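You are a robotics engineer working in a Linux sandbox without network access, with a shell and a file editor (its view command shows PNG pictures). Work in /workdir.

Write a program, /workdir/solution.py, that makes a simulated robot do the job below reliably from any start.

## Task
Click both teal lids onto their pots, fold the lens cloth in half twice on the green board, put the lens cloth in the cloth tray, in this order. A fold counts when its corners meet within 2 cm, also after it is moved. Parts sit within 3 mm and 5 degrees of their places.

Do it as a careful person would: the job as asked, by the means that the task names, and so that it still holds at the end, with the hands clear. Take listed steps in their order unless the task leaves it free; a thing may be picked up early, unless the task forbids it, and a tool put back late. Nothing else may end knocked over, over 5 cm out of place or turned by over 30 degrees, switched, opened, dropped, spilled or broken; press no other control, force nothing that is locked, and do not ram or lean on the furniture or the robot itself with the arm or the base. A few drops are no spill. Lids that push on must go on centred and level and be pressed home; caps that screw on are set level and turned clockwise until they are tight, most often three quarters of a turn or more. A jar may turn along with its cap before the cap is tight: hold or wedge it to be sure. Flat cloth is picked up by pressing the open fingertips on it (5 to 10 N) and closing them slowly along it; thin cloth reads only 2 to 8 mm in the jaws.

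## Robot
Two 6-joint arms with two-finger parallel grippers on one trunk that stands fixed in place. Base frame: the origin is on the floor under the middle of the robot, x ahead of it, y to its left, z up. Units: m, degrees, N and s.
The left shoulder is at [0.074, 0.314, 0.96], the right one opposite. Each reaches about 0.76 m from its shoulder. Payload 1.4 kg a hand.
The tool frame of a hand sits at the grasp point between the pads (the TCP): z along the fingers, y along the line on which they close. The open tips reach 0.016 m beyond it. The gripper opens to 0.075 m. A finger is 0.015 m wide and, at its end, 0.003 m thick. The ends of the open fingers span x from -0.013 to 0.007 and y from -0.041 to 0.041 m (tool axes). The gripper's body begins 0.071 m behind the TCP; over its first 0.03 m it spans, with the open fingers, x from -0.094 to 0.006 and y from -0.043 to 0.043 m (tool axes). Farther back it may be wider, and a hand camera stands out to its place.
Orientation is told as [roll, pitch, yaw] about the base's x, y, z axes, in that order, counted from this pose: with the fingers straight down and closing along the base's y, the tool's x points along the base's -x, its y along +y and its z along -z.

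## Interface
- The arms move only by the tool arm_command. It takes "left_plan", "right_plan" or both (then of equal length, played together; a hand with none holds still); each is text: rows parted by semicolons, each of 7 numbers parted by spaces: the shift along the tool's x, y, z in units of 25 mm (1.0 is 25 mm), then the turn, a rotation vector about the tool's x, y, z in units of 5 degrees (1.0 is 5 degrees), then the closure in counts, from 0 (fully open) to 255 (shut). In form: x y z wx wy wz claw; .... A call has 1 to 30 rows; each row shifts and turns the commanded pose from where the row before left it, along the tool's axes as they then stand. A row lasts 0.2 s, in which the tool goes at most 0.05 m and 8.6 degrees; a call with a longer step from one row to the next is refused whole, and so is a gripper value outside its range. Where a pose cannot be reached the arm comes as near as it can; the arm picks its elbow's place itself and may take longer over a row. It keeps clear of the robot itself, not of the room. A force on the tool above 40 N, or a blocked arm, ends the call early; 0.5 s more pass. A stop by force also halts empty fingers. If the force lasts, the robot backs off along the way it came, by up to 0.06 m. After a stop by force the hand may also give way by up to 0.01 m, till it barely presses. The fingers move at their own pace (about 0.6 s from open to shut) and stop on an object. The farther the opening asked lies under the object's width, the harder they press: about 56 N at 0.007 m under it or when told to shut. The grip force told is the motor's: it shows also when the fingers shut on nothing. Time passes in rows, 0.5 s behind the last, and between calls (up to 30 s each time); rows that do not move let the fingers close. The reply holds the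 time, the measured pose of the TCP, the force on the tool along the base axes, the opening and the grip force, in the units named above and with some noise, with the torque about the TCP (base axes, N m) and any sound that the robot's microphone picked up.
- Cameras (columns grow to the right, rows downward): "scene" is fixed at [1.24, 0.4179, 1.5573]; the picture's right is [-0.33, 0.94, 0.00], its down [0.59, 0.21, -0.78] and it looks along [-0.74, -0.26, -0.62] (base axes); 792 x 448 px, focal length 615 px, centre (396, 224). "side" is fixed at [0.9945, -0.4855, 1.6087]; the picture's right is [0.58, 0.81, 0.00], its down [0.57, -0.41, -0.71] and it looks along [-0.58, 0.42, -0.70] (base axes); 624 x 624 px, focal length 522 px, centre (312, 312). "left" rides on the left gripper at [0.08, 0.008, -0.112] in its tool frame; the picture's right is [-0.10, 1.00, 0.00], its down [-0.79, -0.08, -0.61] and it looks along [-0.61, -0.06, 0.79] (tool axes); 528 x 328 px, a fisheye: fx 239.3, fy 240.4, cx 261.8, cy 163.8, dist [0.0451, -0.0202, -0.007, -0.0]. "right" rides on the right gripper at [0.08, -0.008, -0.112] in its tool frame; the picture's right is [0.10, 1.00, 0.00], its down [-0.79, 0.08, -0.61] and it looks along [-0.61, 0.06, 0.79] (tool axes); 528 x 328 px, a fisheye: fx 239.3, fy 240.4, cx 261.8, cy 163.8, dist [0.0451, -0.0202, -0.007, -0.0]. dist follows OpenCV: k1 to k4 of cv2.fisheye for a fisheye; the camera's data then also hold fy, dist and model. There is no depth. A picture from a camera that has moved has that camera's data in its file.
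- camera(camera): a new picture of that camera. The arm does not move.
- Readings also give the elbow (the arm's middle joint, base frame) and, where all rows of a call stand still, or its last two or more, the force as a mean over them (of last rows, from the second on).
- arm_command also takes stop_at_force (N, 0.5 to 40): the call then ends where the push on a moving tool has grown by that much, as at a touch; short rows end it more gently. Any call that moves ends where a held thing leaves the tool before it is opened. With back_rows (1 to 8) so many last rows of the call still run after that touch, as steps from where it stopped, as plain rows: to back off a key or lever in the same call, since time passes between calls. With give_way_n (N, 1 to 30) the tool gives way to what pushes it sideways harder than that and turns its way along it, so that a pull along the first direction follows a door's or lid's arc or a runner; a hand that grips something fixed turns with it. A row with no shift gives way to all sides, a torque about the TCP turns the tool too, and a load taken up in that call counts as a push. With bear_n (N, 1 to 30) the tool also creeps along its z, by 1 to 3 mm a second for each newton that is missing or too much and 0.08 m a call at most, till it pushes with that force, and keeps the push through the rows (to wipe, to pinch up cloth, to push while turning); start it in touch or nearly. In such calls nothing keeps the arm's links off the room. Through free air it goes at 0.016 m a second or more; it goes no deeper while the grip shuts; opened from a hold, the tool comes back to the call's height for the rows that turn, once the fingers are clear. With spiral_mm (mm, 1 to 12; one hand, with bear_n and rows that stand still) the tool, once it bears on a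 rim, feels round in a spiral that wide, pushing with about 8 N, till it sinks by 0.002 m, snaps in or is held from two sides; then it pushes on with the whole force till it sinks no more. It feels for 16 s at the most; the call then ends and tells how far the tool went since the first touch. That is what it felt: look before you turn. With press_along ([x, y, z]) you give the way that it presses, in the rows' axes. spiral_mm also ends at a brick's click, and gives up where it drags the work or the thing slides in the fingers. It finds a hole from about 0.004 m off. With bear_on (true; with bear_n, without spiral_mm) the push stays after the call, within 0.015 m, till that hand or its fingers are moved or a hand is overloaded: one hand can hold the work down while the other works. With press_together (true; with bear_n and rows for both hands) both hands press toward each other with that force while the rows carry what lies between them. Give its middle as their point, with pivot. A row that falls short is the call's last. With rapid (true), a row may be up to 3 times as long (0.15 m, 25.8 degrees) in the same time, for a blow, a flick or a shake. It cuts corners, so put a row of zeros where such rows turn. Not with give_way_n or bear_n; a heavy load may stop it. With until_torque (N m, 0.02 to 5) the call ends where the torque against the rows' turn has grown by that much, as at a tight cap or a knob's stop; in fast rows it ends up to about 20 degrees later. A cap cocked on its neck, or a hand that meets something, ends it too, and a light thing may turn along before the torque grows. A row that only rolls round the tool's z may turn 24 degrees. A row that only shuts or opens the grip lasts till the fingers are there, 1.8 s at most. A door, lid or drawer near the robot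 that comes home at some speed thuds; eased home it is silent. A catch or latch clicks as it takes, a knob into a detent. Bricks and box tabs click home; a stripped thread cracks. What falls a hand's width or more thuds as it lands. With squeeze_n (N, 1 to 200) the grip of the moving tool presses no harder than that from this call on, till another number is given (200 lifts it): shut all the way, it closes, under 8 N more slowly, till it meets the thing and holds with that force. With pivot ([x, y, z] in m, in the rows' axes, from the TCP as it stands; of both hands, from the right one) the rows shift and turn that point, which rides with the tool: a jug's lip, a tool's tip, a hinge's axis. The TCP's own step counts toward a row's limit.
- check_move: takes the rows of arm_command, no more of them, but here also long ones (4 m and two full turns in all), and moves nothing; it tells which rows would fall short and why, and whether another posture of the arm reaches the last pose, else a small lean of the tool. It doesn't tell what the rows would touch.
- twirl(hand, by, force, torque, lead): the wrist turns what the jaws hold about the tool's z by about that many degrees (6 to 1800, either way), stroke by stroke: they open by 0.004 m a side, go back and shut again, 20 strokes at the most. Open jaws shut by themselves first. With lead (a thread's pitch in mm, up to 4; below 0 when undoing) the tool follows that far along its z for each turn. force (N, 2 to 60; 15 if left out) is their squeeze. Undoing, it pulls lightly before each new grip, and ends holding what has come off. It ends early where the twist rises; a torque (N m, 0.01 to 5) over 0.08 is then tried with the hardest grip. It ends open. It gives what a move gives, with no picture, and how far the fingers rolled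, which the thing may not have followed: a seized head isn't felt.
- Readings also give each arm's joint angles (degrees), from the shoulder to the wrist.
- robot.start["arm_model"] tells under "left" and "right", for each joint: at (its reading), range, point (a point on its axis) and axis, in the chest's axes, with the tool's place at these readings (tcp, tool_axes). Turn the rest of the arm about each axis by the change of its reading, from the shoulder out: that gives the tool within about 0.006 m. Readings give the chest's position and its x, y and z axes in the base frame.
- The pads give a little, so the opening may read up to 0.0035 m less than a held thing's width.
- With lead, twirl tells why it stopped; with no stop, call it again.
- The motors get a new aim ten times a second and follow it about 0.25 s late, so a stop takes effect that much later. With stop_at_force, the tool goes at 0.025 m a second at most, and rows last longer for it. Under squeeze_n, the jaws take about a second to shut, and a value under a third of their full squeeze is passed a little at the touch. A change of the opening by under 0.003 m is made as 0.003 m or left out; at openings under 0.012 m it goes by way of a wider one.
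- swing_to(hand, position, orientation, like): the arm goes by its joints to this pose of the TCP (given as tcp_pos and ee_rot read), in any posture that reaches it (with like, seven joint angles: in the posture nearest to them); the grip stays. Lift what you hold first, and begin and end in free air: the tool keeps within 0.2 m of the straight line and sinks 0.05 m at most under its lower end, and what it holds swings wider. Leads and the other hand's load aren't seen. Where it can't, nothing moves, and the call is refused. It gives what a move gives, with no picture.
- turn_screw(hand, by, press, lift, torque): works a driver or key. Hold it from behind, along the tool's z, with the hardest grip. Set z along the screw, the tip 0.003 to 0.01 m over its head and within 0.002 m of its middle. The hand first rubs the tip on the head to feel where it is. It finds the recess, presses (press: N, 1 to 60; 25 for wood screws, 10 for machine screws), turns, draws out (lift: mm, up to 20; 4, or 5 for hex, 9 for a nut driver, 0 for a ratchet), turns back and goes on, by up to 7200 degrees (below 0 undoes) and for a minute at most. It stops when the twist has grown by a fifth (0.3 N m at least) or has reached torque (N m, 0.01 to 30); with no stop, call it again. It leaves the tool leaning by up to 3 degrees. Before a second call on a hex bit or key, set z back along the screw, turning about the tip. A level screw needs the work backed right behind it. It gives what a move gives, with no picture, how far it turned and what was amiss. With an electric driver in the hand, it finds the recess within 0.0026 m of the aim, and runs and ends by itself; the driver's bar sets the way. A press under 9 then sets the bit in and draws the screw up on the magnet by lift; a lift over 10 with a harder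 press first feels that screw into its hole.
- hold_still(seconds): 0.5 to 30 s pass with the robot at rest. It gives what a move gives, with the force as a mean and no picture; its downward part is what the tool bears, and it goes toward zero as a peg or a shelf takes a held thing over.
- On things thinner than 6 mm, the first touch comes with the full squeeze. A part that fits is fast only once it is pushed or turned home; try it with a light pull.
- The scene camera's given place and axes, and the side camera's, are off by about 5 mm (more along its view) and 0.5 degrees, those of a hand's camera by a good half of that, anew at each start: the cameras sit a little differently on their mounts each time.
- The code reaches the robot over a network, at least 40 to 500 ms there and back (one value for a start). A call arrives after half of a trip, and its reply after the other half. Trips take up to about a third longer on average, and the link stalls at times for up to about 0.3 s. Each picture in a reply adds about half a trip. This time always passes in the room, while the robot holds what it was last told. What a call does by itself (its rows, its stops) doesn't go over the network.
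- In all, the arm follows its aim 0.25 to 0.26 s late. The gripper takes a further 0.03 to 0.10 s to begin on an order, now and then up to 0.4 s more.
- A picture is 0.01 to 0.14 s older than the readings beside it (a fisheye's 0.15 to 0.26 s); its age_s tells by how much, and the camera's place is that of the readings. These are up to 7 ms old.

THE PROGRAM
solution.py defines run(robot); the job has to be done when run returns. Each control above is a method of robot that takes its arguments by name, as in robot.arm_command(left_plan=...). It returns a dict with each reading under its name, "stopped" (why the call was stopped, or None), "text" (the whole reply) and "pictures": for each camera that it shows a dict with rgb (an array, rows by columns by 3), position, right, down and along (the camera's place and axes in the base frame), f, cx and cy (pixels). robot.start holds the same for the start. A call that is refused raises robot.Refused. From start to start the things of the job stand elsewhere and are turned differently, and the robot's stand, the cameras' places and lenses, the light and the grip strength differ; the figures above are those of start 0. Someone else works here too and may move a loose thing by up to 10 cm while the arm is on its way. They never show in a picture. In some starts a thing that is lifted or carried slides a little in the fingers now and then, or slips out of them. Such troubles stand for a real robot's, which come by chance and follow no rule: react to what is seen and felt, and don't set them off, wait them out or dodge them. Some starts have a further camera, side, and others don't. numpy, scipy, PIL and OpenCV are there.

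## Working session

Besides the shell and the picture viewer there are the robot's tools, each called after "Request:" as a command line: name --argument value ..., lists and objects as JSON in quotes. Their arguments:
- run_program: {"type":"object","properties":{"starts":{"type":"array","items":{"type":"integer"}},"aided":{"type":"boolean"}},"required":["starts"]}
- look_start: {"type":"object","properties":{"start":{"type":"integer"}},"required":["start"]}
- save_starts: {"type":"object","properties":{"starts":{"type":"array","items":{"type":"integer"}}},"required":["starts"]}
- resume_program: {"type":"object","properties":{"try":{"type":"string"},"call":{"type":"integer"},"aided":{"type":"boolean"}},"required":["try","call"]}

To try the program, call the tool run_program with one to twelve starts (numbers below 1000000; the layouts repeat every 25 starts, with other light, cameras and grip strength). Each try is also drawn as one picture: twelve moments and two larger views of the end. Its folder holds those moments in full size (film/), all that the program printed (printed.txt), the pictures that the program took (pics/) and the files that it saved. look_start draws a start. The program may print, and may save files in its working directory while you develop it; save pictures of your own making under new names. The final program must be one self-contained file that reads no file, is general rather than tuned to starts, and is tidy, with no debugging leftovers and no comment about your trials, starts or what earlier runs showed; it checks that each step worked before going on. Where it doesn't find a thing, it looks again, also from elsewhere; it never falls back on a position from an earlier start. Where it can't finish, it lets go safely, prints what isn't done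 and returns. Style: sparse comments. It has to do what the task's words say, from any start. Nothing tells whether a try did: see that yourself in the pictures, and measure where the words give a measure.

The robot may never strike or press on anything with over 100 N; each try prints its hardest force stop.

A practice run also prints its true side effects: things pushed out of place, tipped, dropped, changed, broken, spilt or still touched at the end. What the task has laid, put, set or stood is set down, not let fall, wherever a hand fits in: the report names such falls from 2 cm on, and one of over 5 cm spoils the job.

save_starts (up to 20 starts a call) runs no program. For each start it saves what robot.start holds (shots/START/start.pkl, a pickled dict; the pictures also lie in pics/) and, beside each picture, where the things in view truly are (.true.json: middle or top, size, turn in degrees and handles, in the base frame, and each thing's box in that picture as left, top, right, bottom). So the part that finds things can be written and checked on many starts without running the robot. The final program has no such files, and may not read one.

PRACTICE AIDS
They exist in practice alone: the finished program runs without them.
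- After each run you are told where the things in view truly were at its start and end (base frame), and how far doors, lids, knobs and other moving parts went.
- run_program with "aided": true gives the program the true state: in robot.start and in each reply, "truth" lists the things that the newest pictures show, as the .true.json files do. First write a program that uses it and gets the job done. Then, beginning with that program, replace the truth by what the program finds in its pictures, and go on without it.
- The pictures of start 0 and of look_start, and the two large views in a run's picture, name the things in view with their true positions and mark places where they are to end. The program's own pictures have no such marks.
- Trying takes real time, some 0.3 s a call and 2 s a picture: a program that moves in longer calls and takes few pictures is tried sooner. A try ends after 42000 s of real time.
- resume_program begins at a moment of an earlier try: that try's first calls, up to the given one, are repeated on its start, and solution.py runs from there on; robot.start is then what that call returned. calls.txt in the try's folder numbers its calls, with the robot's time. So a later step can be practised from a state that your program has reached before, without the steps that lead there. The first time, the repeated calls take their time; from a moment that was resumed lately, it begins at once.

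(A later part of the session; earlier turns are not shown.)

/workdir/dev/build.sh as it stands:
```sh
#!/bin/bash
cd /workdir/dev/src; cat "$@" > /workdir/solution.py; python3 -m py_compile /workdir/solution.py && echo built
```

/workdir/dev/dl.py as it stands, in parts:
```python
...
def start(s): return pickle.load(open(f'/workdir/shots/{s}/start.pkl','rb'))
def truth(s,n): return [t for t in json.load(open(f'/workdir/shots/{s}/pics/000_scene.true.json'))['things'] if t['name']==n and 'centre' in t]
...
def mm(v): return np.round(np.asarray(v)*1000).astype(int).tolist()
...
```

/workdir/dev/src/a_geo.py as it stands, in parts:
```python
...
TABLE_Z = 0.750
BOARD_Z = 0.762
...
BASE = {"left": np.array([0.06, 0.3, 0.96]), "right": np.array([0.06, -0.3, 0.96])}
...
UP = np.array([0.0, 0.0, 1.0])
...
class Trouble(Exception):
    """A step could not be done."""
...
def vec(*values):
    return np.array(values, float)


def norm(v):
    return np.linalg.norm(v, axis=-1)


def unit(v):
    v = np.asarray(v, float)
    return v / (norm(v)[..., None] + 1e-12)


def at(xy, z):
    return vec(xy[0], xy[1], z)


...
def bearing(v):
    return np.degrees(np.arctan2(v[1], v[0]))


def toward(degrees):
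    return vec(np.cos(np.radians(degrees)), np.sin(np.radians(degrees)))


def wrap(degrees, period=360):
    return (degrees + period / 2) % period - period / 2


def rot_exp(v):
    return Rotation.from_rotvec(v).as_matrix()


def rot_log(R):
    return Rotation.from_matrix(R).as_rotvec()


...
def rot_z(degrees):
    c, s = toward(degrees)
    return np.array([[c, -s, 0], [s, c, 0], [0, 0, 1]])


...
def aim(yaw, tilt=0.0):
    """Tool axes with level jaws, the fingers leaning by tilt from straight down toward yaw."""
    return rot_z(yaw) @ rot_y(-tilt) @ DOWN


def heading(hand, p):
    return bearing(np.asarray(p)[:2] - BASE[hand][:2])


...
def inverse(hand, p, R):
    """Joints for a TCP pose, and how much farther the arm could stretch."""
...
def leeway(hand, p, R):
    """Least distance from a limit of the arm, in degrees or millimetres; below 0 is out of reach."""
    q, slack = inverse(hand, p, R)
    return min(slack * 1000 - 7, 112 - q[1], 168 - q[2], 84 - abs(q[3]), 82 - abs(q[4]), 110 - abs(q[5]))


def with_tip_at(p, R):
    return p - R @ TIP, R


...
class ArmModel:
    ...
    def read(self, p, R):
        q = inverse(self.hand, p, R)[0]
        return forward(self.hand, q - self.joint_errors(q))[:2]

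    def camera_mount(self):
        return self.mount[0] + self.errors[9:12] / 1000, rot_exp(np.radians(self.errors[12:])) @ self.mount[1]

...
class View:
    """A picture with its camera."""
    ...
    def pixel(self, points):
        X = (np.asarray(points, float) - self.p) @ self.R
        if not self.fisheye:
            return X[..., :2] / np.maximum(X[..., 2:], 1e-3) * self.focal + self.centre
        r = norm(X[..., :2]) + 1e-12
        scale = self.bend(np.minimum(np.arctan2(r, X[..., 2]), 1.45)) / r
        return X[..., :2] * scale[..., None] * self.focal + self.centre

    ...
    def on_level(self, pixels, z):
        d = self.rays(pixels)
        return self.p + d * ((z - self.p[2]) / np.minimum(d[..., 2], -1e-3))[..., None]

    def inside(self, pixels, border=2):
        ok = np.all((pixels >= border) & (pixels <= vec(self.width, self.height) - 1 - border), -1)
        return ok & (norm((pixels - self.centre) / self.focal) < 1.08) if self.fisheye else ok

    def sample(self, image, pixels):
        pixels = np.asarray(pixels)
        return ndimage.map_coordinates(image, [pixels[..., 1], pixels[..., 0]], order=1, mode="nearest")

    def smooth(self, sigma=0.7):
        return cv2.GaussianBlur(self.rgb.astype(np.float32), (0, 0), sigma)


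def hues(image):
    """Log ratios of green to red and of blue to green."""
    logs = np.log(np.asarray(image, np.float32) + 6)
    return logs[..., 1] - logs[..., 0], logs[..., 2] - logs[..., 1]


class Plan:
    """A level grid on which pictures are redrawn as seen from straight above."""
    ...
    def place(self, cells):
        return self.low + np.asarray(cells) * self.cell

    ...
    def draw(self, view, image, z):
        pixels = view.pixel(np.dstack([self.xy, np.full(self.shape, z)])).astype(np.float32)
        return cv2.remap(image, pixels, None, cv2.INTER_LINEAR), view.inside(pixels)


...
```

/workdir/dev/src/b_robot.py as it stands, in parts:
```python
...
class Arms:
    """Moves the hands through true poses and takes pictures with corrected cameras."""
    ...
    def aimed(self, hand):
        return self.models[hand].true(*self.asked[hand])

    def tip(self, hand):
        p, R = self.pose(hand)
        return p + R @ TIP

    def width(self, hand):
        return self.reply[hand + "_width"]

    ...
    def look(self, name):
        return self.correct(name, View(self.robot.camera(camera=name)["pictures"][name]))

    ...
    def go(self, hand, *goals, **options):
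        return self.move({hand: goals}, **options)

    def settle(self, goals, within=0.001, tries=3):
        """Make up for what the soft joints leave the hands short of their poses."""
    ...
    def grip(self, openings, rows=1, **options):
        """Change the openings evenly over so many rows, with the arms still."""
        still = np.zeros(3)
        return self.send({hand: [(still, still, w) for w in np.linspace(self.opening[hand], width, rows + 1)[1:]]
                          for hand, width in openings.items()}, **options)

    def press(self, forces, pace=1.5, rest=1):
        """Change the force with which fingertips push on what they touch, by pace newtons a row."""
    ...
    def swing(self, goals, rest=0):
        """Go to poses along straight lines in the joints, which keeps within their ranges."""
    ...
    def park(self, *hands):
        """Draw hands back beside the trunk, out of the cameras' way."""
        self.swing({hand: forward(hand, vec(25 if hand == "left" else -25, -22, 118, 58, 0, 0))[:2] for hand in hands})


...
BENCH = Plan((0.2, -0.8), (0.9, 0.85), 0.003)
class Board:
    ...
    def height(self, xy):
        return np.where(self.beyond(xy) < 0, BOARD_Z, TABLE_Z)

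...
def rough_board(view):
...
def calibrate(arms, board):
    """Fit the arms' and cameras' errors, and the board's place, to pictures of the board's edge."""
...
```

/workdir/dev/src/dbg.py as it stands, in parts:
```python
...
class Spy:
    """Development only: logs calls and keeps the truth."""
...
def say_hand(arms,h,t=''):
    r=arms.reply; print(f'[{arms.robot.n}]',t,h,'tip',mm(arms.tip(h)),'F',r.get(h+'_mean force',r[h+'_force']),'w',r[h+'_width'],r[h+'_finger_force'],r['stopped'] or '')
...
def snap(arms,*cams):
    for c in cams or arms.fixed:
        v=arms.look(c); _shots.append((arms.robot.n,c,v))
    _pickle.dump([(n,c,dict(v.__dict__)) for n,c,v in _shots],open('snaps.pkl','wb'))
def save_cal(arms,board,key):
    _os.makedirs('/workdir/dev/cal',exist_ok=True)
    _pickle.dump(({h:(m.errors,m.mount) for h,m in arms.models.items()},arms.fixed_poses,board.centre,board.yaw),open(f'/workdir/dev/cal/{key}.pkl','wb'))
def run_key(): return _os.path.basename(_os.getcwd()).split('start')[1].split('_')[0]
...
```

View /workdir/dev/s1.png

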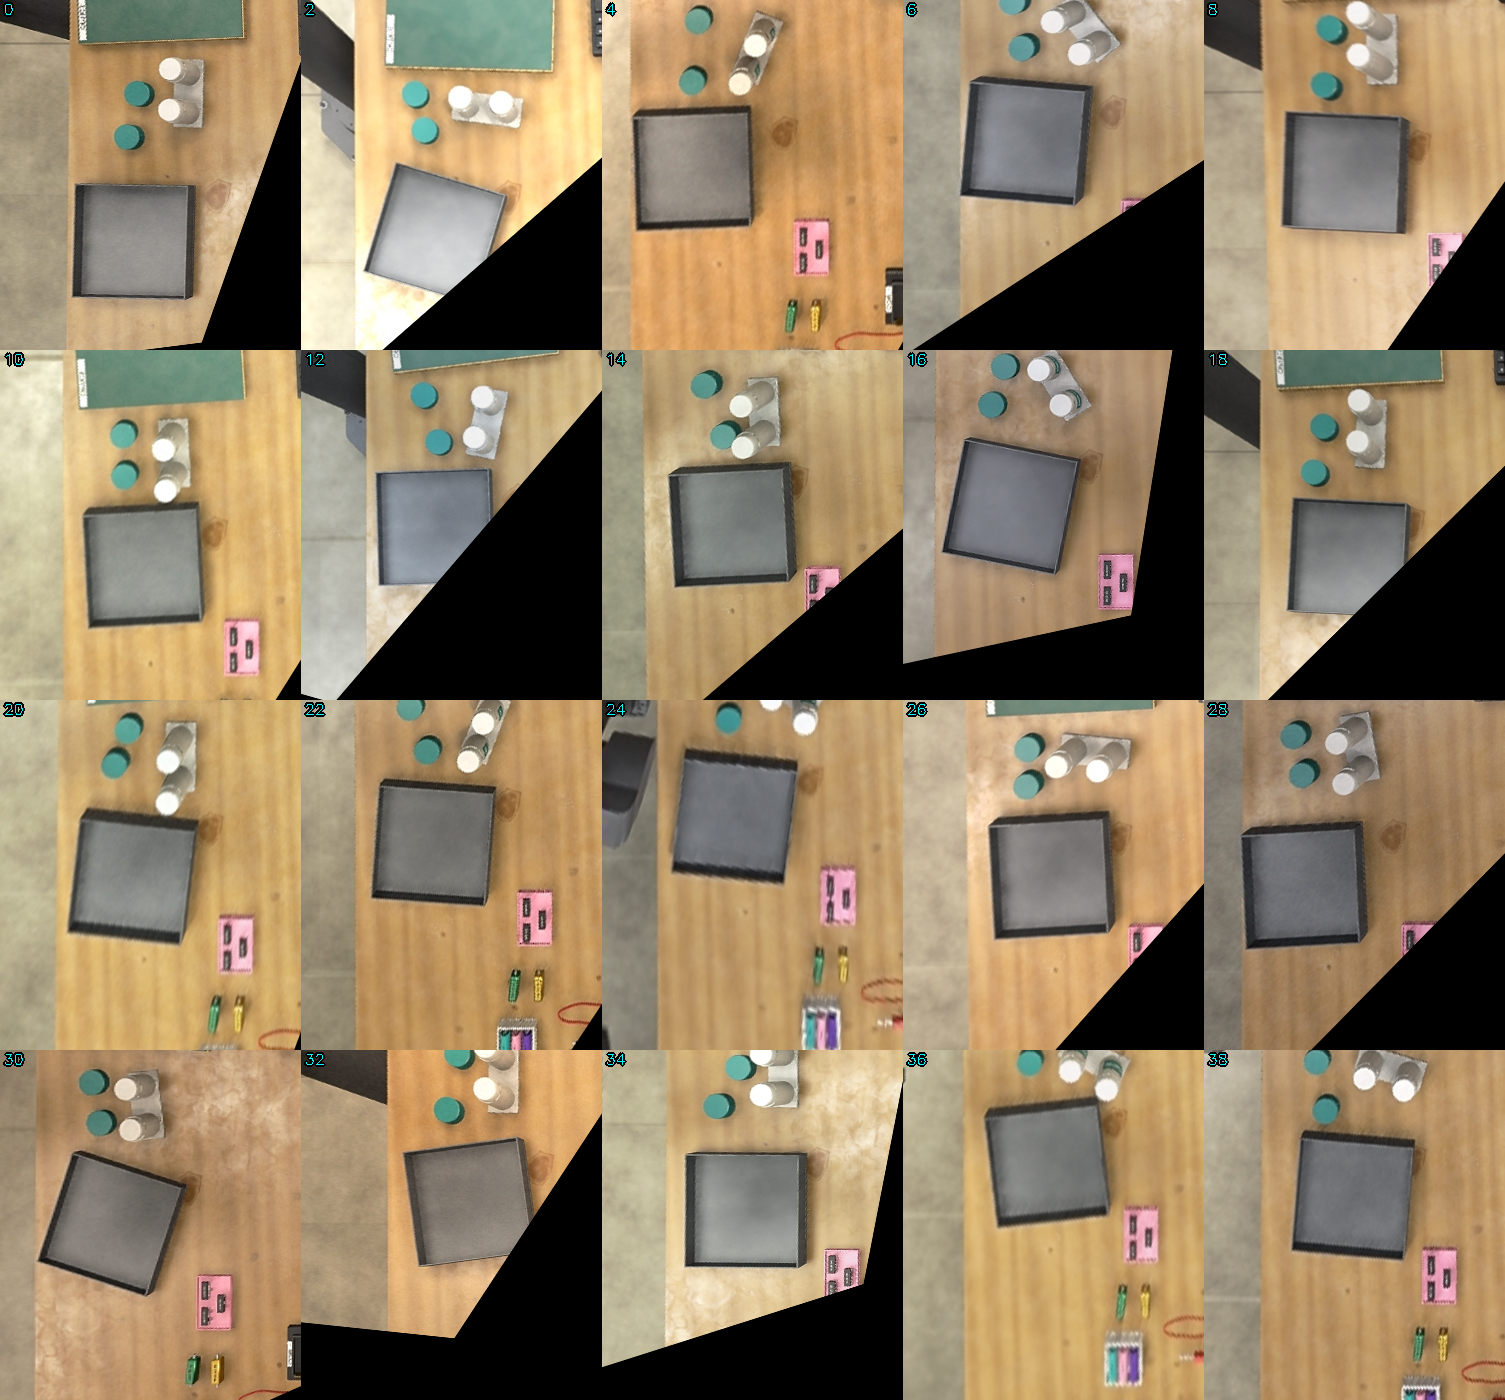

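```bash
cd /workdir/dev; cat > src/c_lids.py <<'E'


# ---------------------------------------------------------------- finding lids, pots and the tray

LID_RADIUS, LID_HEIGHT = 0.026, 0.013
POT_RADIUS, POT_Z, POT_GAP = 0.0222, 0.798, 0.080
LOOSE_Z, HOME_Z = TABLE_Z + LID_HEIGHT, 0.803
LEFT_SIDE = Plan((0.25, -0.2), (0.78, 0.6), 0.002)


class Tray(Board):
    half = vec(0.115, 0.115)
    floor, rim = 0.754, 0.770


def stencil(plan, reach):
    size = int(reach / plan.cell)
    return (np.indices((2 * size + 1,) * 2)[::-1].transpose(1, 2, 0) - size) * plan.cell


def mean_under(image, weights):
    return cv2.filter2D(np.asarray(image, np.float32), -1, weights / np.abs(weights).sum(),
                        borderType=cv2.BORDER_CONSTANT)


def find_tray(view):
    """The square that is grey within and wood without."""
    image, seen = BENCH.draw(view, view.smooth(), 0.76)
    grey, offsets = np.clip(hues(image)[1], -0.35, 0.0) * seen, stencil(BENCH, 0.2)
    best, tray = 0.12, None
    for yaw in range(-45, 45, 3):
        beyond = Tray((0, 0), yaw).beyond(offsets)
        bands = [((low < beyond) & (beyond < high)) * 1.0 for low, high in ((-0.025, 0), (0, 0.02))]
        shares = [mean_under(seen, band) for band in bands]
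        inner, outer = (mean_under(grey, band) / (share + 0.05) for band, share in zip(bands, shares))
        score = (inner - outer) * (np.minimum(*shares) > 0.5) * (inner > -0.15) * (BENCH.xy[..., 1] > 0.15)
        if score.max() > best:
            best, tray = score.max(), Tray(BENCH.xy.reshape(-1, 2)[score.argmax()], yaw)
    return tray


def round_tops(view, z, radius, coloured):
    """Middles of the plain round tops of that size and colour at height z, the clearest first."""
    image, seen = LEFT_SIDE.draw(view, view.smooth(), z)
    offsets = stencil(LEFT_SIDE, radius + 0.006)
    ring = np.exp(-((norm(offsets) - radius) / LEFT_SIDE.cell) ** 2)
    core = (norm(offsets) < radius - 0.005) * 1.0
    gx, gy = (cv2.Sobel(np.log(image + 6), -1, *order) / 8 * seen[..., None] for order in ((1, 0), (0, 1)))
    xx, xy, yy = ((a * b).sum(-1) for a, b in ((gx, gx), (gx, gy), (gy, gy)))
    energy = xx + yy + 0.003
    nx, ny = unit(offsets).transpose(2, 0, 1)
    edges = mean_under((xx - yy) / energy, ring * (nx * nx - ny * ny)) + mean_under(2 * xy / energy, ring * nx * ny)
    score = (edges * 2 / np.pi - mean_under(1 - 0.003 / energy, core)) * seen * coloured(*hues(mean_under(image, core)))
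    tops = (score == ndimage.maximum_filter(score, 19)) & (score > 0.34)
    return list(LEFT_SIDE.xy[tops][np.argsort(-score[tops])])


def lids_in(view, z=LOOSE_Z):
    return round_tops(view, z, LID_RADIUS, lambda a, b: a > 0.15)


def pots_in(view):
    return round_tops(view, POT_Z, POT_RADIUS, lambda a, b: (np.abs(a) < 0.17) & (b > -0.22))


def fit_round(view, top, axes, radius, height, spread):
    """Fit a short cylinder's rims to edges; returns its top's middle, its axes and the share of rim found.

    spread tells how far it may lie from the guess along its three axes (m) and about its first two (radians).
    """
    image = view.smooth(0.6)
    outward = np.c_[toward(np.arange(0, 360, 4)).T, np.zeros(90)]
    facing = outward[outward[:, :2] @ unit((axes.T @ (view.p - top))[:2]) > (0.4 if height else 1)]
    own = np.r_[radius * outward, radius * facing - height * UP]
    ahead = own + 0.001 * np.cross(UP, np.r_[outward, facing])

    def pose(x):
        return top + axes @ (x[:3] * spread[:3]), axes @ rot_exp(np.r_[x[3:] * spread[3:], 0])

    def pixels(x, points=own):
        p, R = pose(x)
        return view.pixel(p + points @ R.T)

    x = np.zeros(5)
    for reach in (6, 4, 2.5, 2):
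        guess, steps = pixels(x), np.arange(-reach, reach + 0.01, 0.25)
        normal = unit(pixels(x, ahead) - guess)[:, ::-1] * vec(-1, 1)
        lines, half = guess[:, None] + steps[:, None] * normal[:, None], 0.5 * normal[:, None]
        slope = norm(np.stack([view.sample(image[..., k], lines + half) - view.sample(image[..., k], lines - half)
                               for k in range(3)], -1))
        nearest = steps[(slope * np.exp(-0.5 * (steps / reach) ** 2)).argmax(1)]
        slope *= np.abs(steps - nearest[:, None]) < 0.8
        offset = steps[slope.argmax(1)]
        found = (np.abs(offset) < reach - 0.1) & (slope.max(1) > 3) & view.inside(guess)

        def misses(x):
            return (((pixels(x) - guess) * normal).sum(1) - offset) * found

        x = least_squares(lambda x: np.r_[reach / 4 * np.arctan(4 * misses(x) / reach), 0.7 * x], x).x
    return (*pose(x), np.mean(found & (np.abs(misses(x)) < 0.8)))


def close_up(view, near, z, lid):
    """Top of the lid or bare pot that a hand's picture shows nearest to where it was thought to be."""
    size = (LID_RADIUS, LID_HEIGHT) if lid else (POT_RADIUS, 0)
    for xy in sorted(lids_in(view, z) if lid else pots_in(view), key=lambda xy: norm(xy - near)):
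        top, _, share = fit_round(view, at(xy, z), np.eye(3), *size, vec(0.008, 0.008, 0.005, 0.01, 0.01))
        print('   close_up', lid, mm(top), round(share, 2))  # DEBUG
        if share > 0.6 and abs(top[2] - z) < 0.012 and norm(xy - near) < 0.15:
            return top
    return None


def views(arms, hand, places):
    """Pictures from the fixed cameras with the hand out of their way, then from the hand over these places."""
    arms.park(hand)
    for name in arms.fixed:
        yield arms.look(name)
    for xy in places:
        arms.swing({hand: overhead(arms, hand, at(xy, TABLE_Z), 0.32)}, rest=2)
        yield arms.look(hand)


def overhead(arms, hand, target, height):
    """A pose in reach from which the hand's camera sees target from as straight above as it can."""
    shift, turn = arms.models[hand].camera_mount()
    now, clear = inverse(hand, *arms.aimed(hand))[0], unit(vec(0, -0.38, 1))
    own = np.c_[vec(1, 0, 0), np.cross(clear, vec(1, 0, 0)), clear]
    for back in np.arange(0, 0.5, 0.03):
        eye = target + at(-back * toward(heading(hand, target)), height)
        along, poses = unit(target - eye), []
        for yaw in range(-180, 180, 15):
            right = unit(np.cross(at(toward(yaw), 0), along))
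            R = np.c_[right, np.cross(along, right), along] @ own.T @ turn.T
            if leeway(hand, eye - R @ shift, R) > 2:
                poses.append((eye - R @ shift, R))
        if poses:
            return min(poses, key=lambda pose: np.abs(inverse(hand, *pose)[0] - now).max())
    raise Trouble("a place to be looked at is out of reach")


LEFT_PLACES = [(0.47, 0.2), (0.42, 0.35), (0.45, 0.05), (0.6, 0.25), (0.47, 0.5)]


def search(arms, hand, places, finder, what):
    for view in views(arms, hand, places):
        found = finder(view)
        if found is not None:
            return found
    raise Trouble(what + " could not be found")


# ---------------------------------------------------------------- putting the lids on

class Lids:
    """Takes each lid with the left hand, leaning as far as its pot's distance asks, and presses it home."""

    hand = "left"
    OPEN = 0.068

    def __init__(self, arms, board):
        self.arms, self.board = arms, board
        self.home = []

    def run(self):
        for _ in range(8):
            pot, lid, others = self.survey()
            tilt = next((t for t in np.arange(0, 39, 2.0) if all(
                leeway(self.hand, *self.over(at(pot, z), aim(heading(self.hand, pot), t))) > 2 for z in (0.8, 0.87))), 38)
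            held = self.take(at(lid, LOOSE_Z), tilt, others)
            if held and self.put_on(held, pot, tilt) and len(self.home) == 2:
                return
        raise Trouble("a lid would not go onto its pot")

    def survey(self):
        """The farthest bare pot, a loose lid, and the other things near them."""
        pots = lids = []
        for view in views(self.arms, self.hand, LEFT_PLACES):
            bare, tops = pots_in(view), lids_in(view, HOME_Z)
            pairs = [(abs(norm(a - b) - POT_GAP), a, b) for a in bare for b in (tops if self.home else bare)]
            off, a, b = min(pairs, key=lambda pair: pair[0], default=(1, None, None))
            if off < 0.008:
                pots = [a, b] if self.home else sorted([a, b], key=lambda p: -norm(p - BASE[self.hand][:2]))
                self.home = [b] * len(self.home)
            if pots:
                lids = lids or [xy for xy in lids_in(view) if all(
                    norm(view.on_level(view.pixel(at(xy, LOOSE_Z)), HOME_Z)[:2] - p) > 0.03 for p in self.home)]
            if lids:
                return pots[0], lids[0], pots + lids[1:]
        raise Trouble("a lid or its pot could not be found")

    @staticmethod
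    def over(top, R):
        """Pose of the hand about a lid with that top, the fingers' ends just above its lower rim."""
        sunk = 0.005 * -R[2, 2] + 0.008 * abs(R[2, 0])
        return top + UP * (max(sunk - 0.0045, 0) - LID_HEIGHT / 2) - R @ vec(-0.001, 0, 0.011), R

    def free_aim(self, top, tilt, others):
        """Axes in reach that keep the fingers and the camera off the neighbours."""
        def merit(twist):
            p, R = self.over(top, aim(heading(self.hand, top) + twist, tilt))
            gaps = [0.012]
            for part, size in (((0, 0.04, 0.01), 0.006), ((0, -0.04, 0.01), 0.006), ((0.08, 0, -0.112), 0.04)):
                point = p + R @ part
                if point[2] - size < HOME_Z:
                    gaps += [norm(point[:2] - xy) - LID_RADIUS - size for xy in others]
                if point[2] - size < BOARD_Z and self.board.beyond(top) > 0:
                    gaps.append(self.board.beyond(point) - size)
            reach = min(leeway(self.hand, p + UP * rise, R) for rise in (0, 0.08))
            return min(reach, 1) + 1000 * min(gaps) - abs(twist) / 40

        return aim(heading(self.hand, top) + max(range(-90, 91, 15), key=merit), tilt)

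    def take(self, top, tilt, others):
        """Grip a lid; returns its top's middle and its axes in the tool frame."""
        arms, hand = self.arms, self.hand
        for _ in range(3):
            R = self.free_aim(top, tilt, others)
            arms.swing({hand: (*self.over(top + 0.08 * UP, R), self.OPEN)}, rest=2)
            seen = close_up(arms.look(hand), top[:2], top[2], lid=True)
            if seen is None:
                return None
            moved, top = norm(seen - top) > 0.02, seen
            if moved:
                continue
            arms.go(hand, self.over(top + 0.02 * UP, R), step=0.03, rest=1)
            seen = close_up(arms.look(hand), top[:2], top[2], lid=True)
            if seen is not None and norm(seen - top) < 0.01:
                break
            arms.go(hand, self.over(top + 0.08 * UP, R))
        else:
            return None
        top = seen
        arms.settle({hand: self.over(top + 0.015 * UP, R)}, 0.002, 1)
        arms.go(hand, self.over(top, R), step=0.01, rest=1)
        p, Q = arms.pose(hand)
        say_hand(arms, hand, 'at lid'); print('   off', mm(p - self.over(top, R)[0]))  # DEBUG
        arms.grip({hand: 0.0}, squeeze_n=28)
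        arms.go(hand, self.over(top + 0.03 * UP, R), self.over(at(top, 0.865), R), step=0.025, rest=1)
        if self.holding():
            return Q.T @ (top - p) * vec(1, 0, 1), Q.T @ rot_z(bearing(Q[:, 1]) - 90)
        arms.grip({hand: self.OPEN})
        return None

    def holding(self):
        return 0.044 < self.arms.width(self.hand) < 0.056

    def in_hand(self, view, held):
        """Where the lid sits in the fingers now; it may have slid."""
        p, R = view.tool
        fits = []
        for shift in ((0, 0, 0), (4, 0, 0), (-4, 0, 0), (0, 0, 4), (0, 0, -4), (9, 0, 0), (-9, 0, 0)):
            fits.append(fit_round(view, p + R @ (held[0] + held[1] @ shift / 1000), R @ held[1], LID_RADIUS,
                                  LID_HEIGHT, vec(0.003, 0.003, 0.003, 0.01, 0.1)))
            if fits[-1][2] > 0.7:
                break
        top, axes, share = max(fits, key=lambda fit: fit[2])
        print('   in hand', mm(held[0]), mm(R.T @ (top - p)), np.round(np.degrees(rot_log((R @ held[1]).T @ axes)), 1), round(share, 2), len(fits))  # DEBUG
        return (R.T @ (top - p), R.T @ axes) if share > 0.5 else held

    def put_on(self, held, pot, tilt):
        arms, hand = self.arms, self.hand
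        target = at(pot, POT_Z)

        def holding_at(rise):
            R = rot_z(heading(hand, target)) @ held[1].T
            return target + UP * (HOME_Z - POT_Z + rise) - R @ held[0], R

        for _ in range(5):
            arms.go(hand, holding_at(0.065), step=0.03, rest=2)
            if not self.holding():
                break
            view = arms.look(hand)
            held, seen = self.in_hand(view, held), close_up(view, target[:2], POT_Z, lid=False)
            if seen is None:
                target[:2] = self.find_pot_again(target)
                continue
            moved, target = norm(seen[:2] - target[:2]) > 0.015, seen
            if moved:
                continue
            arms.go(hand, holding_at(0.016), step=0.025, rest=1)
            arms.settle({hand: holding_at(0.014)}, 0.0007)
            arms.heard = ""
            arms.go(hand, holding_at(0), step=0.005)
            arms.press({hand: -4 * UP})
            p, R = arms.pose(hand)
            gap = (p + R @ held[0])[2] - holding_at(0)[0][2] - (holding_at(0)[1] @ held[0])[2]
            say_hand(arms, hand, 'set'); print('   gap', mm(gap), mm(p - holding_at(0)[0]), arms.robot.lids())  # DEBUG
            if gap < 0.0045 and self.holding():
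                self.press_home()
                arms.grip({hand: self.OPEN - 0.004})
                arms.go(hand, holding_at(0.07), step=0.025, rest=2)
                return self.check(target, tilt)
            arms.press({hand: 0})
        self.put_down(held)
        return False

    def find_pot_again(self, target):
        for name in self.arms.fixed:
            for xy in pots_in(self.arms.look(name)):
                if norm(xy - target[:2]) < 0.15:
                    return xy
        return target[:2] - 0.03 * toward(heading(self.hand, target))

    def press_home(self):
        """Press in steps till the lid snaps; leaning a little with the fingers spares the soft wrist."""
        arms, hand = self.arms, self.hand
        along = unit(-UP + np.clip(-arms.pose(hand)[1][:, 0][2] - 0.18, 0, 0.2) * at(toward(heading(hand, arms.tip(hand))), 0))
        for force in (12, 19, 25, 31, 36):
            stopped = arms.press({hand: force * along}, pace=2, rest=2)
            say_hand(arms, hand, f'press {force} {arms.heard}')  # DEBUG
            if stopped or "snap" in arms.heard:
                break
        arms.press({hand: 0}, pace=4)

    def check(self, target, tilt):
        """After a click the lid has to be seen on its pot; without one it is pressed again from above."""
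        arms, hand = self.arms, self.hand
        top = close_up(arms.look(hand), target[:2], HOME_Z, lid=True)
        if top is None or norm(top[:2] - target[:2]) > 0.02:
            return False
        if "snap" not in arms.heard:
            R = aim(heading(hand, top), tilt)
            arms.go(hand, (*with_tip_at(top + 0.03 * UP, R), 0.02), with_tip_at(top + 0.006 * UP, R), step=0.015)
            arms.settle({hand: with_tip_at(top + 0.006 * UP, R)}, 0.002, 1)
            self.press_home()
            arms.go(hand, with_tip_at(top + 0.06 * UP, R))
            if "snap" not in arms.heard:
                print("A lid was pressed as hard as is safe, but no click was heard.")
        self.home.append(target[:2])
        return True

    def put_down(self, held):
        """Set a lid that would not go on back on the table, at the board's near left corner."""
        arms, hand = self.arms, self.hand
        if self.holding():
            top = at(self.board.place((-0.12, 0.13)), BOARD_Z + LID_HEIGHT)
            R = rot_z(heading(hand, top)) @ held[1].T
            arms.go(hand, (at(top, 0.87) - R @ held[0], R), (top - R @ held[0], R), step=0.025, rest=1)
        arms.grip({hand: self.OPEN})
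        p, R = arms.aimed(hand)
        arms.go(hand, (at(p, 0.87), R))
E
cat >> src/dbg.py <<'E'
Spy.lids=lambda s:[(mm(l['centre']),l['tilt']) for l in s.truth.get('teal lid',[])]
E
cat > src/e_l.py <<'E'
def run(robot):
    spy=Spy(robot); arms=Arms(spy)
    board=rough_board(View(robot.start['pictures']['scene']))
    arms.park('left'); board,ok=calibrate(arms,board); save_cal(arms,board,run_key()); print('cal',ok,spy.n)
    Lids(arms,board).run(); arms.park('left'); snap(arms,'scene')
E
cat > t9.py <<'E'
import os; os.environ['MODS']='a_geo b_robot c_lids'
exec(open('dl.py').read())
for s in range(40):
    st=start(s); T=truth(s,'cloth tray')[0]; out=''
    H=truth(s,'lens pad holder')[0]; c=np.array(H['centre'][:2]); P=[c+toward(H['yaw'])*.04*k for k in(-1,1)]; L=[np.array(l['centre'][:2]) for l in truth(s,'teal lid')]
    for cam in('scene','side'):
        v=View(st['pictures'][cam]); t=find_tray(v)
        out+=' | '+('none' if t is None else f"{mm(t.centre-T['centre'][:2])} {wrap(t.yaw-T['yaw'],90)}")+f' {len(pots_in(v))} {len(lids_in(v))}'
    print(s,out)
E
time python3 t9.py | paste - -; ./build.sh a_geo.py b_robot.py c_lids.py dbg.py e_l.py
```

```text
0  | [8, 2] -1.0 2 2 | [-4, 11] 2.0 3 2	1  | [-3, -7] 0.0 2 2 | [3, 8] 0.0 2 2
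2  | [-9, -3] 1.0 2 2 | [-6, 0] -2.0 2 2	3  | [10, 0] 0.0 2 2 | [1, -3] 0.0 2 2
4  | [-8, -2] -1.0 2 2 | [7, 10] -1.0 2 2	5  | [-3, -3] 0.0 2 2 | [-12, 12] 0.0 2 2
6  | [-6, 1] 1.0 2 2 | [3, 1] 1.0 2 2	7  | [-20, -2] -1.0 2 2 | [4, 4] -1.0 2 2
8  | [-11, -5] 0.0 2 2 | [13, 4] 0.0 2 2	9  | [6, -2] 0.0 2 2 | [6, 7] 0.0 2 2
10  | [9, -3] 0.0 3 2 | [-6, 6] 0.0 2 2	11  | [-4, -3] 0.0 2 2 | [2, 0] 0.0 2 2
12  | [11, 7] 2.0 2 2 | [-1, 16] -1.0 2 2	13  | [-13, 4] 2.0 2 2 | [-4, 7] 2.0 2 2
14  | [4, -5] 0.0 2 2 | [4, 4] 0.0 2 2	15  | [1, 7] -1.0 2 2 | [10, 13] -1.0 2 2
16  | [0, 0] 1.0 2 2 | [0, 6] 1.0 2 2	17  | [-3, -24] 2.0 2 2 | [-6, 0] -1.0 2 2
18  | [-12, -2] 0.0 2 2 | [3, -5] 0.0 2 2	19  | [9, -8] 2.0 2 1 | [3, 1] -1.0 2 2
20  | [-7, -1] 0.0 2 2 | [-7, 5] 0.0 2 2	21  | [-10, 6] 2.0 2 2 | [8, -9] -1.0 2 2
22  | [-10, -14] -1.0 2 2 | [-4, -14] -1.0 2 2	23  | [-11, 10] 2.0 2 2 | [-2, 7] 2.0 2 2
24  | [3, -2] -1.0 2 2 | [15, 10] -1.0 2 2	25  | [20, -10] -1.0 2 2 | [2, -1] 2.0 3 2
26  | [3, 14] 0.0 2 2 | [-3, -1] 0.0 2 2	27  | [-18, 3] -2.0 2 2 | [-3, -6] 1.0 2 2
28  | [7, 6] 0.0 2 2 | [13, -9] 0.0 2 2	29  | [-5, 16] -1.0 2 2 | [7, 1] -1.0 2 2
30  | [-3, -6] 0.0 2 2 | [-6, 15] 0.0 2 2	31  | [-9, 4] -2.0 2 2 | [-3, 10] 1.0 2 2
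32  | [-8, -11] -1.0 2 2 | [-5, -5] -1.0 2 2	33  | [-11, 10] 0.0 2 2 | [-5, 16] 0.0 2 2
34  | [-3, -8] 0.0 2 2 | [-6, 10] 0.0 2 2	35  | [-12, 3] 0.0 2 2 | [3, -12] 0.0 2 2
36  | [5, -21] 0.0 2 2 | [-1, 9] 0.0 2 2	37  | [2, -2] -1.0 2 2 | [-7, -8] -1.0 2 2
38  | [-1, 4] 2.0 2 2 | [-1, -11] -1.0 2 2	39  | [4, -5] 0.0 2 2 | [7, -5] 0.0 2 2
built
real	1m43.941s
user	1m42.153s
sys	0m2.116s
```

Request:
run_program --starts '[17,4,15]' --aided true

```text
start 17: the program ran to its end; ended at 128 s after 79 calls; force stops 0; side effects: none; picture: runs/014_start17/film.png
truly, at the start (base frame, m): lens pad holder middle [0.617, 0.142, 0.774], turned 6.0 degrees; teal lid middle [0.499, 0.18, 0.756], turned -89.0 degrees; teal lid middle [0.469, 0.089, 0.756], turned -84.0 degrees; lens cloth middle [0.556, -0.477, 0.769], its own corners [[0.655, -0.427, 0.755], [0.643, -0.528, 0.751], [0.567, -0.592, 0.78], [0.479, -0.406, 0.751]], 30% lying open; green board top [0.567, -0.198, 0.762], turned -96.0 degrees; cloth tray top [0.539, 0.358, 0.754], turned -86.0 degrees; cloth tray middle [0.539, 0.358, 0.76], turned -86.0 degrees; green board middle [0.567, -0.198, 0.756], turned -96.0 degrees
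truly, at the end (base frame, m): lens pad holder middle [0.617, 0.142, 0.774], turned 6.0 degrees; teal lid middle [0.577, 0.138, 0.797], turned -92.0 degrees; teal lid middle [0.657, 0.146, 0.797], turned -71.0 degrees; lens cloth middle [0.556, -0.477, 0.769], its own corners [[0.655, -0.427, 0.755], [0.643, -0.528, 0.751], [0.567, -0.592, 0.78], [0.479, -0.406, 0.751]], 30% lying open; green board top [0.567, -0.198, 0.762], turned -96.0 degrees; cloth tray top [0.539, 0.358, 0.754], turned -86.0 degrees; cloth tray middle [0.539, 0.358, 0.76], turned -86.0 degrees; green board middle [0.567, -0.198, 0.756], turned -96.0 degrees
cal True 29
   close_up True [474, 87, 763] 0.83
   close_up True [475, 85, 763] 0.8
[37] at lid left tip [479, 83, 760] F [0.4, 0.7, 0.9] w 0.068 0.0 
   off [0, 0, 1]
   in hand [-2, 0, 10] [-5, 0, 12] [-0.1 -1.7 -0. ] 0.72 1
   close_up False [665, 145, 795] 1.0
[47] set left tip [666, 144, 799] F [-1.5, -1.1, 4.4] w 0.051 24.7 
   gap 4 [0, 0, 4] [([499, 180, 756], 0), ([657, 147, 798], 1)]
[48] press 12  left tip [665, 144, 796] F [-4.55, 0.67, 12.41] w 0.051 24.7 
[49] press 19 snap left tip [663, 145, 793] F [-3.33, 0.6, 19.19] w 0.051 24.0 
   close_up True [661, 145, 803] 0.8
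   close_up True [504, 179, 763] 0.9
   close_up True [504, 177, 764] 0.86
[61] at lid left tip [508, 177, 758] F [-0.5, -0.2, 0.3] w 0.068 0.0 
   off [0, 0, 1]
   in hand [-1, 0, 9] [-3, 0, 10] [ 0.5 -1.3 -0. ] 0.81 1
   close_up False [584, 134, 794] 0.96
[71] set left tip [585, 134, 797] F [-2.5, 0.5, 6.9] w 0.0505 25.5 
   gap 4 [0, 1, 4] [([578, 138, 798], 1), ([657, 146, 797], 0)]
[72] press 12  left tip [584, 133, 796] F [-1.38, 0.71, 13.0] w 0.0505 25.4 
[73] press 19 snap left tip [583, 134, 794] F [-3.48, 1.31, 19.42] w 0.0505 24.7 
   close_up True [581, 135, 803] 0.73

start 4: the program crashed; ended at 209 s after 153 calls; force stops 0; side effects: none; picture: runs/014_start4/film.png
truly, at the start (base frame, m): lens pad holder middle [0.509, 0.213, 0.774], turned 112.0 degrees; teal lid middle [0.382, 0.276, 0.756], turned -100.0 degrees; teal lid middle [0.393, 0.153, 0.756], turned -74.0 degrees; lens cloth middle [0.418, -0.41, 0.772], its own corners [[0.516, -0.393, 0.751], [0.463, -0.47, 0.752], [0.437, -0.455, 0.792], [0.312, -0.302, 0.751]], 30% lying open; green board top [0.468, -0.102, 0.762], turned -84.0 degrees; cloth tray top [0.385, 0.45, 0.754], turned -92.0 degrees; cloth tray middle [0.385, 0.45, 0.76], turned -92.0 degrees; green board middle [0.468, -0.102, 0.756], turned -84.0 degrees; memory chip middle [0.604, 0.594, 0.757], turned -90.0 degrees; microchip middle [0.604, 0.646, 0.757], turned -90.0 degrees
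truly, at the end (base frame, m): lens pad holder middle [0.51, 0.212, 0.774], turned 113.0 degrees; teal lid middle [0.337, 0.015, 0.768], turned -125.0 degrees; teal lid middle [0.321, 0.195, 0.756], turned -80.0 degrees; lens cloth middle [0.418, -0.41, 0.772], its own corners [[0.516, -0.393, 0.751], [0.463, -0.47, 0.752], [0.437, -0.455, 0.792], [0.312, -0.302, 0.751]], 30% lying open; green board top [0.468, -0.102, 0.762], turned -84.0 degrees; cloth tray top [0.385, 0.45, 0.754], turned -92.0 degrees; green board middle [0.468, -0.102, 0.756], turned -84.0 degrees; antistatic bag middle [0.33, -0.66, 0.761], turned -100.0 degrees; relay middle [0.599, -0.396, 0.765], turned -82.0 degrees; antistatic bag middle [0.5, -0.635, 0.77], turned -78.0 degrees; terminal block middle [0.607, -0.438, 0.76], turned -82.0 degrees; capacitor middle [0.614, -0.479, 0.77], turned -82.0 degrees; open parts tray middle [0.625, -0.435, 0.767], turned -82.0 degrees; relay middle [0.635, -0.391, 0.765], turned -82.0 degrees; terminal block middle [0.639, -0.433, 0.76], turned -82.0 degrees; cloth tray middle [0.385, 0.45, 0.76], turned -92.0 degrees
up False [500, 245, 795] 0.96
   in hand [-3, 1, 7] [-4, 0, 9] [ 0.  -3.8  0. ] 0.81 1
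   close_up False [532, 165, 791] 0.99
   close_up True [336, 10, 775] 0.97
   close_up True [336, 10, 776] 0.89
[74] at lid left tip [341, 3, 769] F [-0.7, 1.8, 1.5] w 0.0677 0.0 
   off [3, -4, 3]
   in hand [4, 0, 8] [3, 1, 6] [-0.1  3.6 -0. ] 0.77 1
   close_up False [497, 247, 793] 0.68
   in hand [3, 1, 6] [2, 0, 8] [ 0.1 -4.2 -0. ] 0.9 1
   close_up False [532, 164, 790] 1.0
   in hand [2, 0, 8] [3, 1, 6] [-0.1  3.8  0. ] 0.77 1
   close_up False [528, 166, 789] 0.8
[88] set left tip [534, 165, 796] F [-1.1, -0.2, 5.2] w 0.0503 28.7 
   gap 10 [-1, 1, 10] [([524, 176, 798], 3), ([321, 195, 756], 0)]
   in hand [3, 1, 6] [3, 1, 6] [0.1 1.1 0. ] 0.82 1
   close_up False [500, 245, 795] 0.8
   in hand [3, 1, 6] [2, 0, 8] [ 0.3 -4.3 -0. ] 0.92 1
   close_up False [532, 164, 789] 1.0
   close_up True [338, 11, 775] 0.97
   close_up True [338, 11, 776] 0.81
[104] at lid left tip [339, 8, 769] F [-1.0, 1.4, 2.5] w 0.0683 0.0 
   off [-1, -1, 3]
   in hand [-1, 0, 9] [-2, 1, 6] [0. 3. 0.] 0.75 1
   close_up False [530, 168, 790] 0.87
[114] set left tip [530, 167, 796] F [-2.0, -0.2, 5.6] w 0.0507 23.1 
   gap 10 [-1, 0, 10] [([525, 176, 798], 3), ([321, 195, 756], 0)]
   in hand [-2, 1, 6] [-2, 1, 6] [-0.1  0.6  0. ] 0.71 1
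   close_up False [500, 245, 795] 0.94
   in hand [-2, 1, 6] [-3, 0, 8] [-0.2 -3.9 -0. ] 0.82 1
   close_up False [533, 164, 790] 0.96
   in hand [-3, 0, 8] [-2, 0, 7] [ 0.2  3.5 -0. ] 0.71 1
   close_up False [530, 166, 790] 0.96
[127] set left tip [530, 165, 795] F [-1.3, -0.2, 7.8] w 0.0507 29.3 
   gap 9 [-1, 0, 9] [([525, 176, 797], 2), ([321, 195, 756], 0)]
   in hand [-2, 0, 7] [-2, 1, 6] [-0.4  1.4  0. ] 0.77 1
   close_up False [500, 244, 795] 0.92
   close_up True [337, 8, 775] 0.94
   close_up True [337, 8, 775] 0.96
   close_up True [337, 8, 775] 0.98
   close_up True [337, 8, 775] 0.94
   close_up True [337, 8, 775] 0.93
Traceback (most recent call last):
  File "solution.py", line 963, in run
    Lids(arms,board).run(); arms.park('left'); snap(arms,'scene')
    ~~~~~~~~~~~~~~~~~~~~^^
  File "solution.py", line 744, in run
    raise Trouble("a lid would not go onto its pot")
<run_path>.Trouble: a lid would not go onto its pot

start 15: the program ran to its end; ended at 115 s after 81 calls; force stops 0; side effects: none; picture: runs/014_start15/film.png
truly, at the start (base frame, m): lens pad holder middle [0.625, 0.175, 0.774], turned -124.0 degrees; teal lid middle [0.493, 0.21, 0.756], turned -78.0 degrees; teal lid middle [0.496, 0.124, 0.756], turned -116.0 degrees; lens cloth middle [0.484, -0.417, 0.768], its own corners [[0.585, -0.372, 0.754], [0.545, -0.48, 0.751], [0.49, -0.46, 0.78], [0.359, -0.347, 0.751]], 31% lying open; green board top [0.561, -0.125, 0.762], turned -90.0 degrees; cloth tray top [0.52, 0.414, 0.754], turned -92.0 degrees; cloth tray middle [0.52, 0.414, 0.76], turned -92.0 degrees; green board middle [0.561, -0.125, 0.756], turned -90.0 degrees
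truly, at the end (base frame, m): lens pad holder middle [0.614, 0.177, 0.774], turned -124.0 degrees; teal lid middle [0.637, 0.21, 0.797], turned -79.0 degrees; teal lid middle [0.592, 0.144, 0.797], turned -116.0 degrees; lens cloth middle [0.484, -0.417, 0.768], its own corners [[0.585, -0.372, 0.754], [0.545, -0.48, 0.751], [0.49, -0.46, 0.78], [0.359, -0.347, 0.751]], 31% lying open; green board top [0.561, -0.125, 0.762], turned -90.0 degrees; cloth tray top [0.52, 0.414, 0.754], turned -92.0 degrees; cloth tray middle [0.52, 0.414, 0.76], turned -92.0 degrees; antistatic bag middle [0.43, -0.71, 0.761], turned -100.0 degrees
cal True 29
   close_up True [497, 209, 762] 0.97
   close_up True [498, 208, 763] 0.89
[37] at lid left tip [501, 208, 759] F [-3.3, -0.2, 4.3] w 0.0679 0.0 
   off [-1, 0, 2]
   in hand [-2, 0, 11] [-2, 1, 13] [-0.1 -0.9 -0. ] 0.86 1
   close_up False [652, 209, 796] 0.99
[47] set left tip [654, 207, 800] F [-2.1, 0.5, 5.1] w 0.0509 24.9 
   gap 2 [0, 0, 2] [([647, 209, 798], 0), ([496, 124, 756], 0)]
[48] press 12  left tip [654, 208, 798] F [-1.93, -0.56, 11.76] w 0.0509 25.4 
[49] press 19  left tip [654, 207, 795] F [-2.22, -0.37, 17.12] w 0.0509 24.8 
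[50] press 25 snap left tip [652, 208, 788] F [-4.04, 0.14, 21.64] w 0.0508 24.5 
   close_up True [650, 209, 803] 0.85
   close_up True [499, 123, 762] 0.97
   close_up True [499, 122, 763] 0.81
[62] at lid left tip [503, 120, 759] F [-0.5, 1.1, 2.5] w 0.0678 0.0 
   off [1, -1, 3]
   in hand [0, 0, 11] [-3, 1, 13] [-0.3 -1.9 -0. ] 0.84 1
   close_up False [607, 142, 795] 0.96
[72] set left tip [609, 141, 799] F [-4.1, 0.6, 4.8] w 0.051 25.1 
   gap 2 [0, 1, 2] [([647, 208, 797], 0), ([603, 142, 798], 0)]
[73] press 12  left tip [608, 140, 798] F [-1.06, 0.47, 13.47] w 0.051 25.3 
[74] press 19  left tip [608, 140, 796] F [-2.84, 0.84, 18.98] w 0.051 24.7 
[75] press 25 snap left tip [607, 140, 767] F [-0.61, 0.05, 16.62] w 0.0494 24.8 
   close_up True [593, 144, 803] 0.88
```

```bash
cd /workdir/dev; python3 - <<'E'
s=open('src/c_lids.py').read()
s=s.replace('''        if share > 0.6 and abs(top[2] - z) < 0.012 and norm(xy - near) < 0.15:
            return top
''','''        if share > 0.6 and abs(top[2] - z) < 0.016 and norm(xy - near) < 0.15:
            return top if lid else view.on_level(view.pixel(top), z)
''')
s=s.replace('''            tilt = next((t for t in np.arange(0, 39, 2.0) if all(
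                leeway(self.hand, *self.over(at(pot, z), aim(heading(self.hand, pot), t))) > 2 for z in (0.8, 0.87))), 38)
            held = self.take(at(lid, LOOSE_Z), tilt, others)
            if held and self.put_on(held, pot, tilt) and len(self.home) == 2:
                return
        raise Trouble("a lid would not go onto its pot")
''','''            tilt = next((t for t in range(20, 38, 2) if self.reaches(pot, t, 2)), 38)
            held = self.take(at(lid, self.board.height(lid) + LID_HEIGHT), tilt, others)
            if held and self.put_on(held, pot, tilt) and len(self.home) == 2:
                return
        raise Trouble("a lid would not go onto its pot")

    def reaches(self, pot, tilt, margin):
        R = aim(heading(self.hand, pot), tilt)
        return all(leeway(self.hand, *self.over(at(pot, z), R)) > margin for z in (HOME_Z, HOME_Z + 0.075))
''')
s=s.replace("        self.home = []\n","        self.home, self.taken_from = [], None\n")
s=s.replace("        top = seen\n        arms.settle","        top = self.taken_from = seen\n        arms.settle")
s=s.replace("squeeze_n=28","squeeze_n=38")
s=s.replace("holding_at(0.065)","holding_at(0.075)")
s=s.replace('''            if moved:
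                continue
            arms.go(hand, holding_at(0.016)''','''            if not self.reaches(target, tilt, -5):
                break
            if moved:
                continue
            arms.go(hand, holding_at(0.016)''')
s=s.replace('''                self.press_home()
                arms.grip({hand: self.OPEN - 0.004})''','''                self.press_home((12, 19))
                arms.grip({hand: self.OPEN - 0.004})''')
s=s.replace("    def press_home(self):","    def press_home(self, forces):").replace("for force in (12, 19, 25, 31, 36):","for force in forces:").replace("            self.press_home()\n","            self.press_home((19, 25, 31, 37))\n")
s=s.replace('''        """Set a lid that would not go on back on the table, at the board's near left corner."""''','''        """Set a lid that would not go on back where it lay."""''')
s=s.replace('''            top = at(self.board.place((-0.12, 0.13)), BOARD_Z + LID_HEIGHT)
''','''            top = self.taken_from
''')
open('src/c_lids.py','w').write(s)
E
./build.sh a_geo.py b_robot.py c_lids.py dbg.py e_l.py
```

```text
built
```

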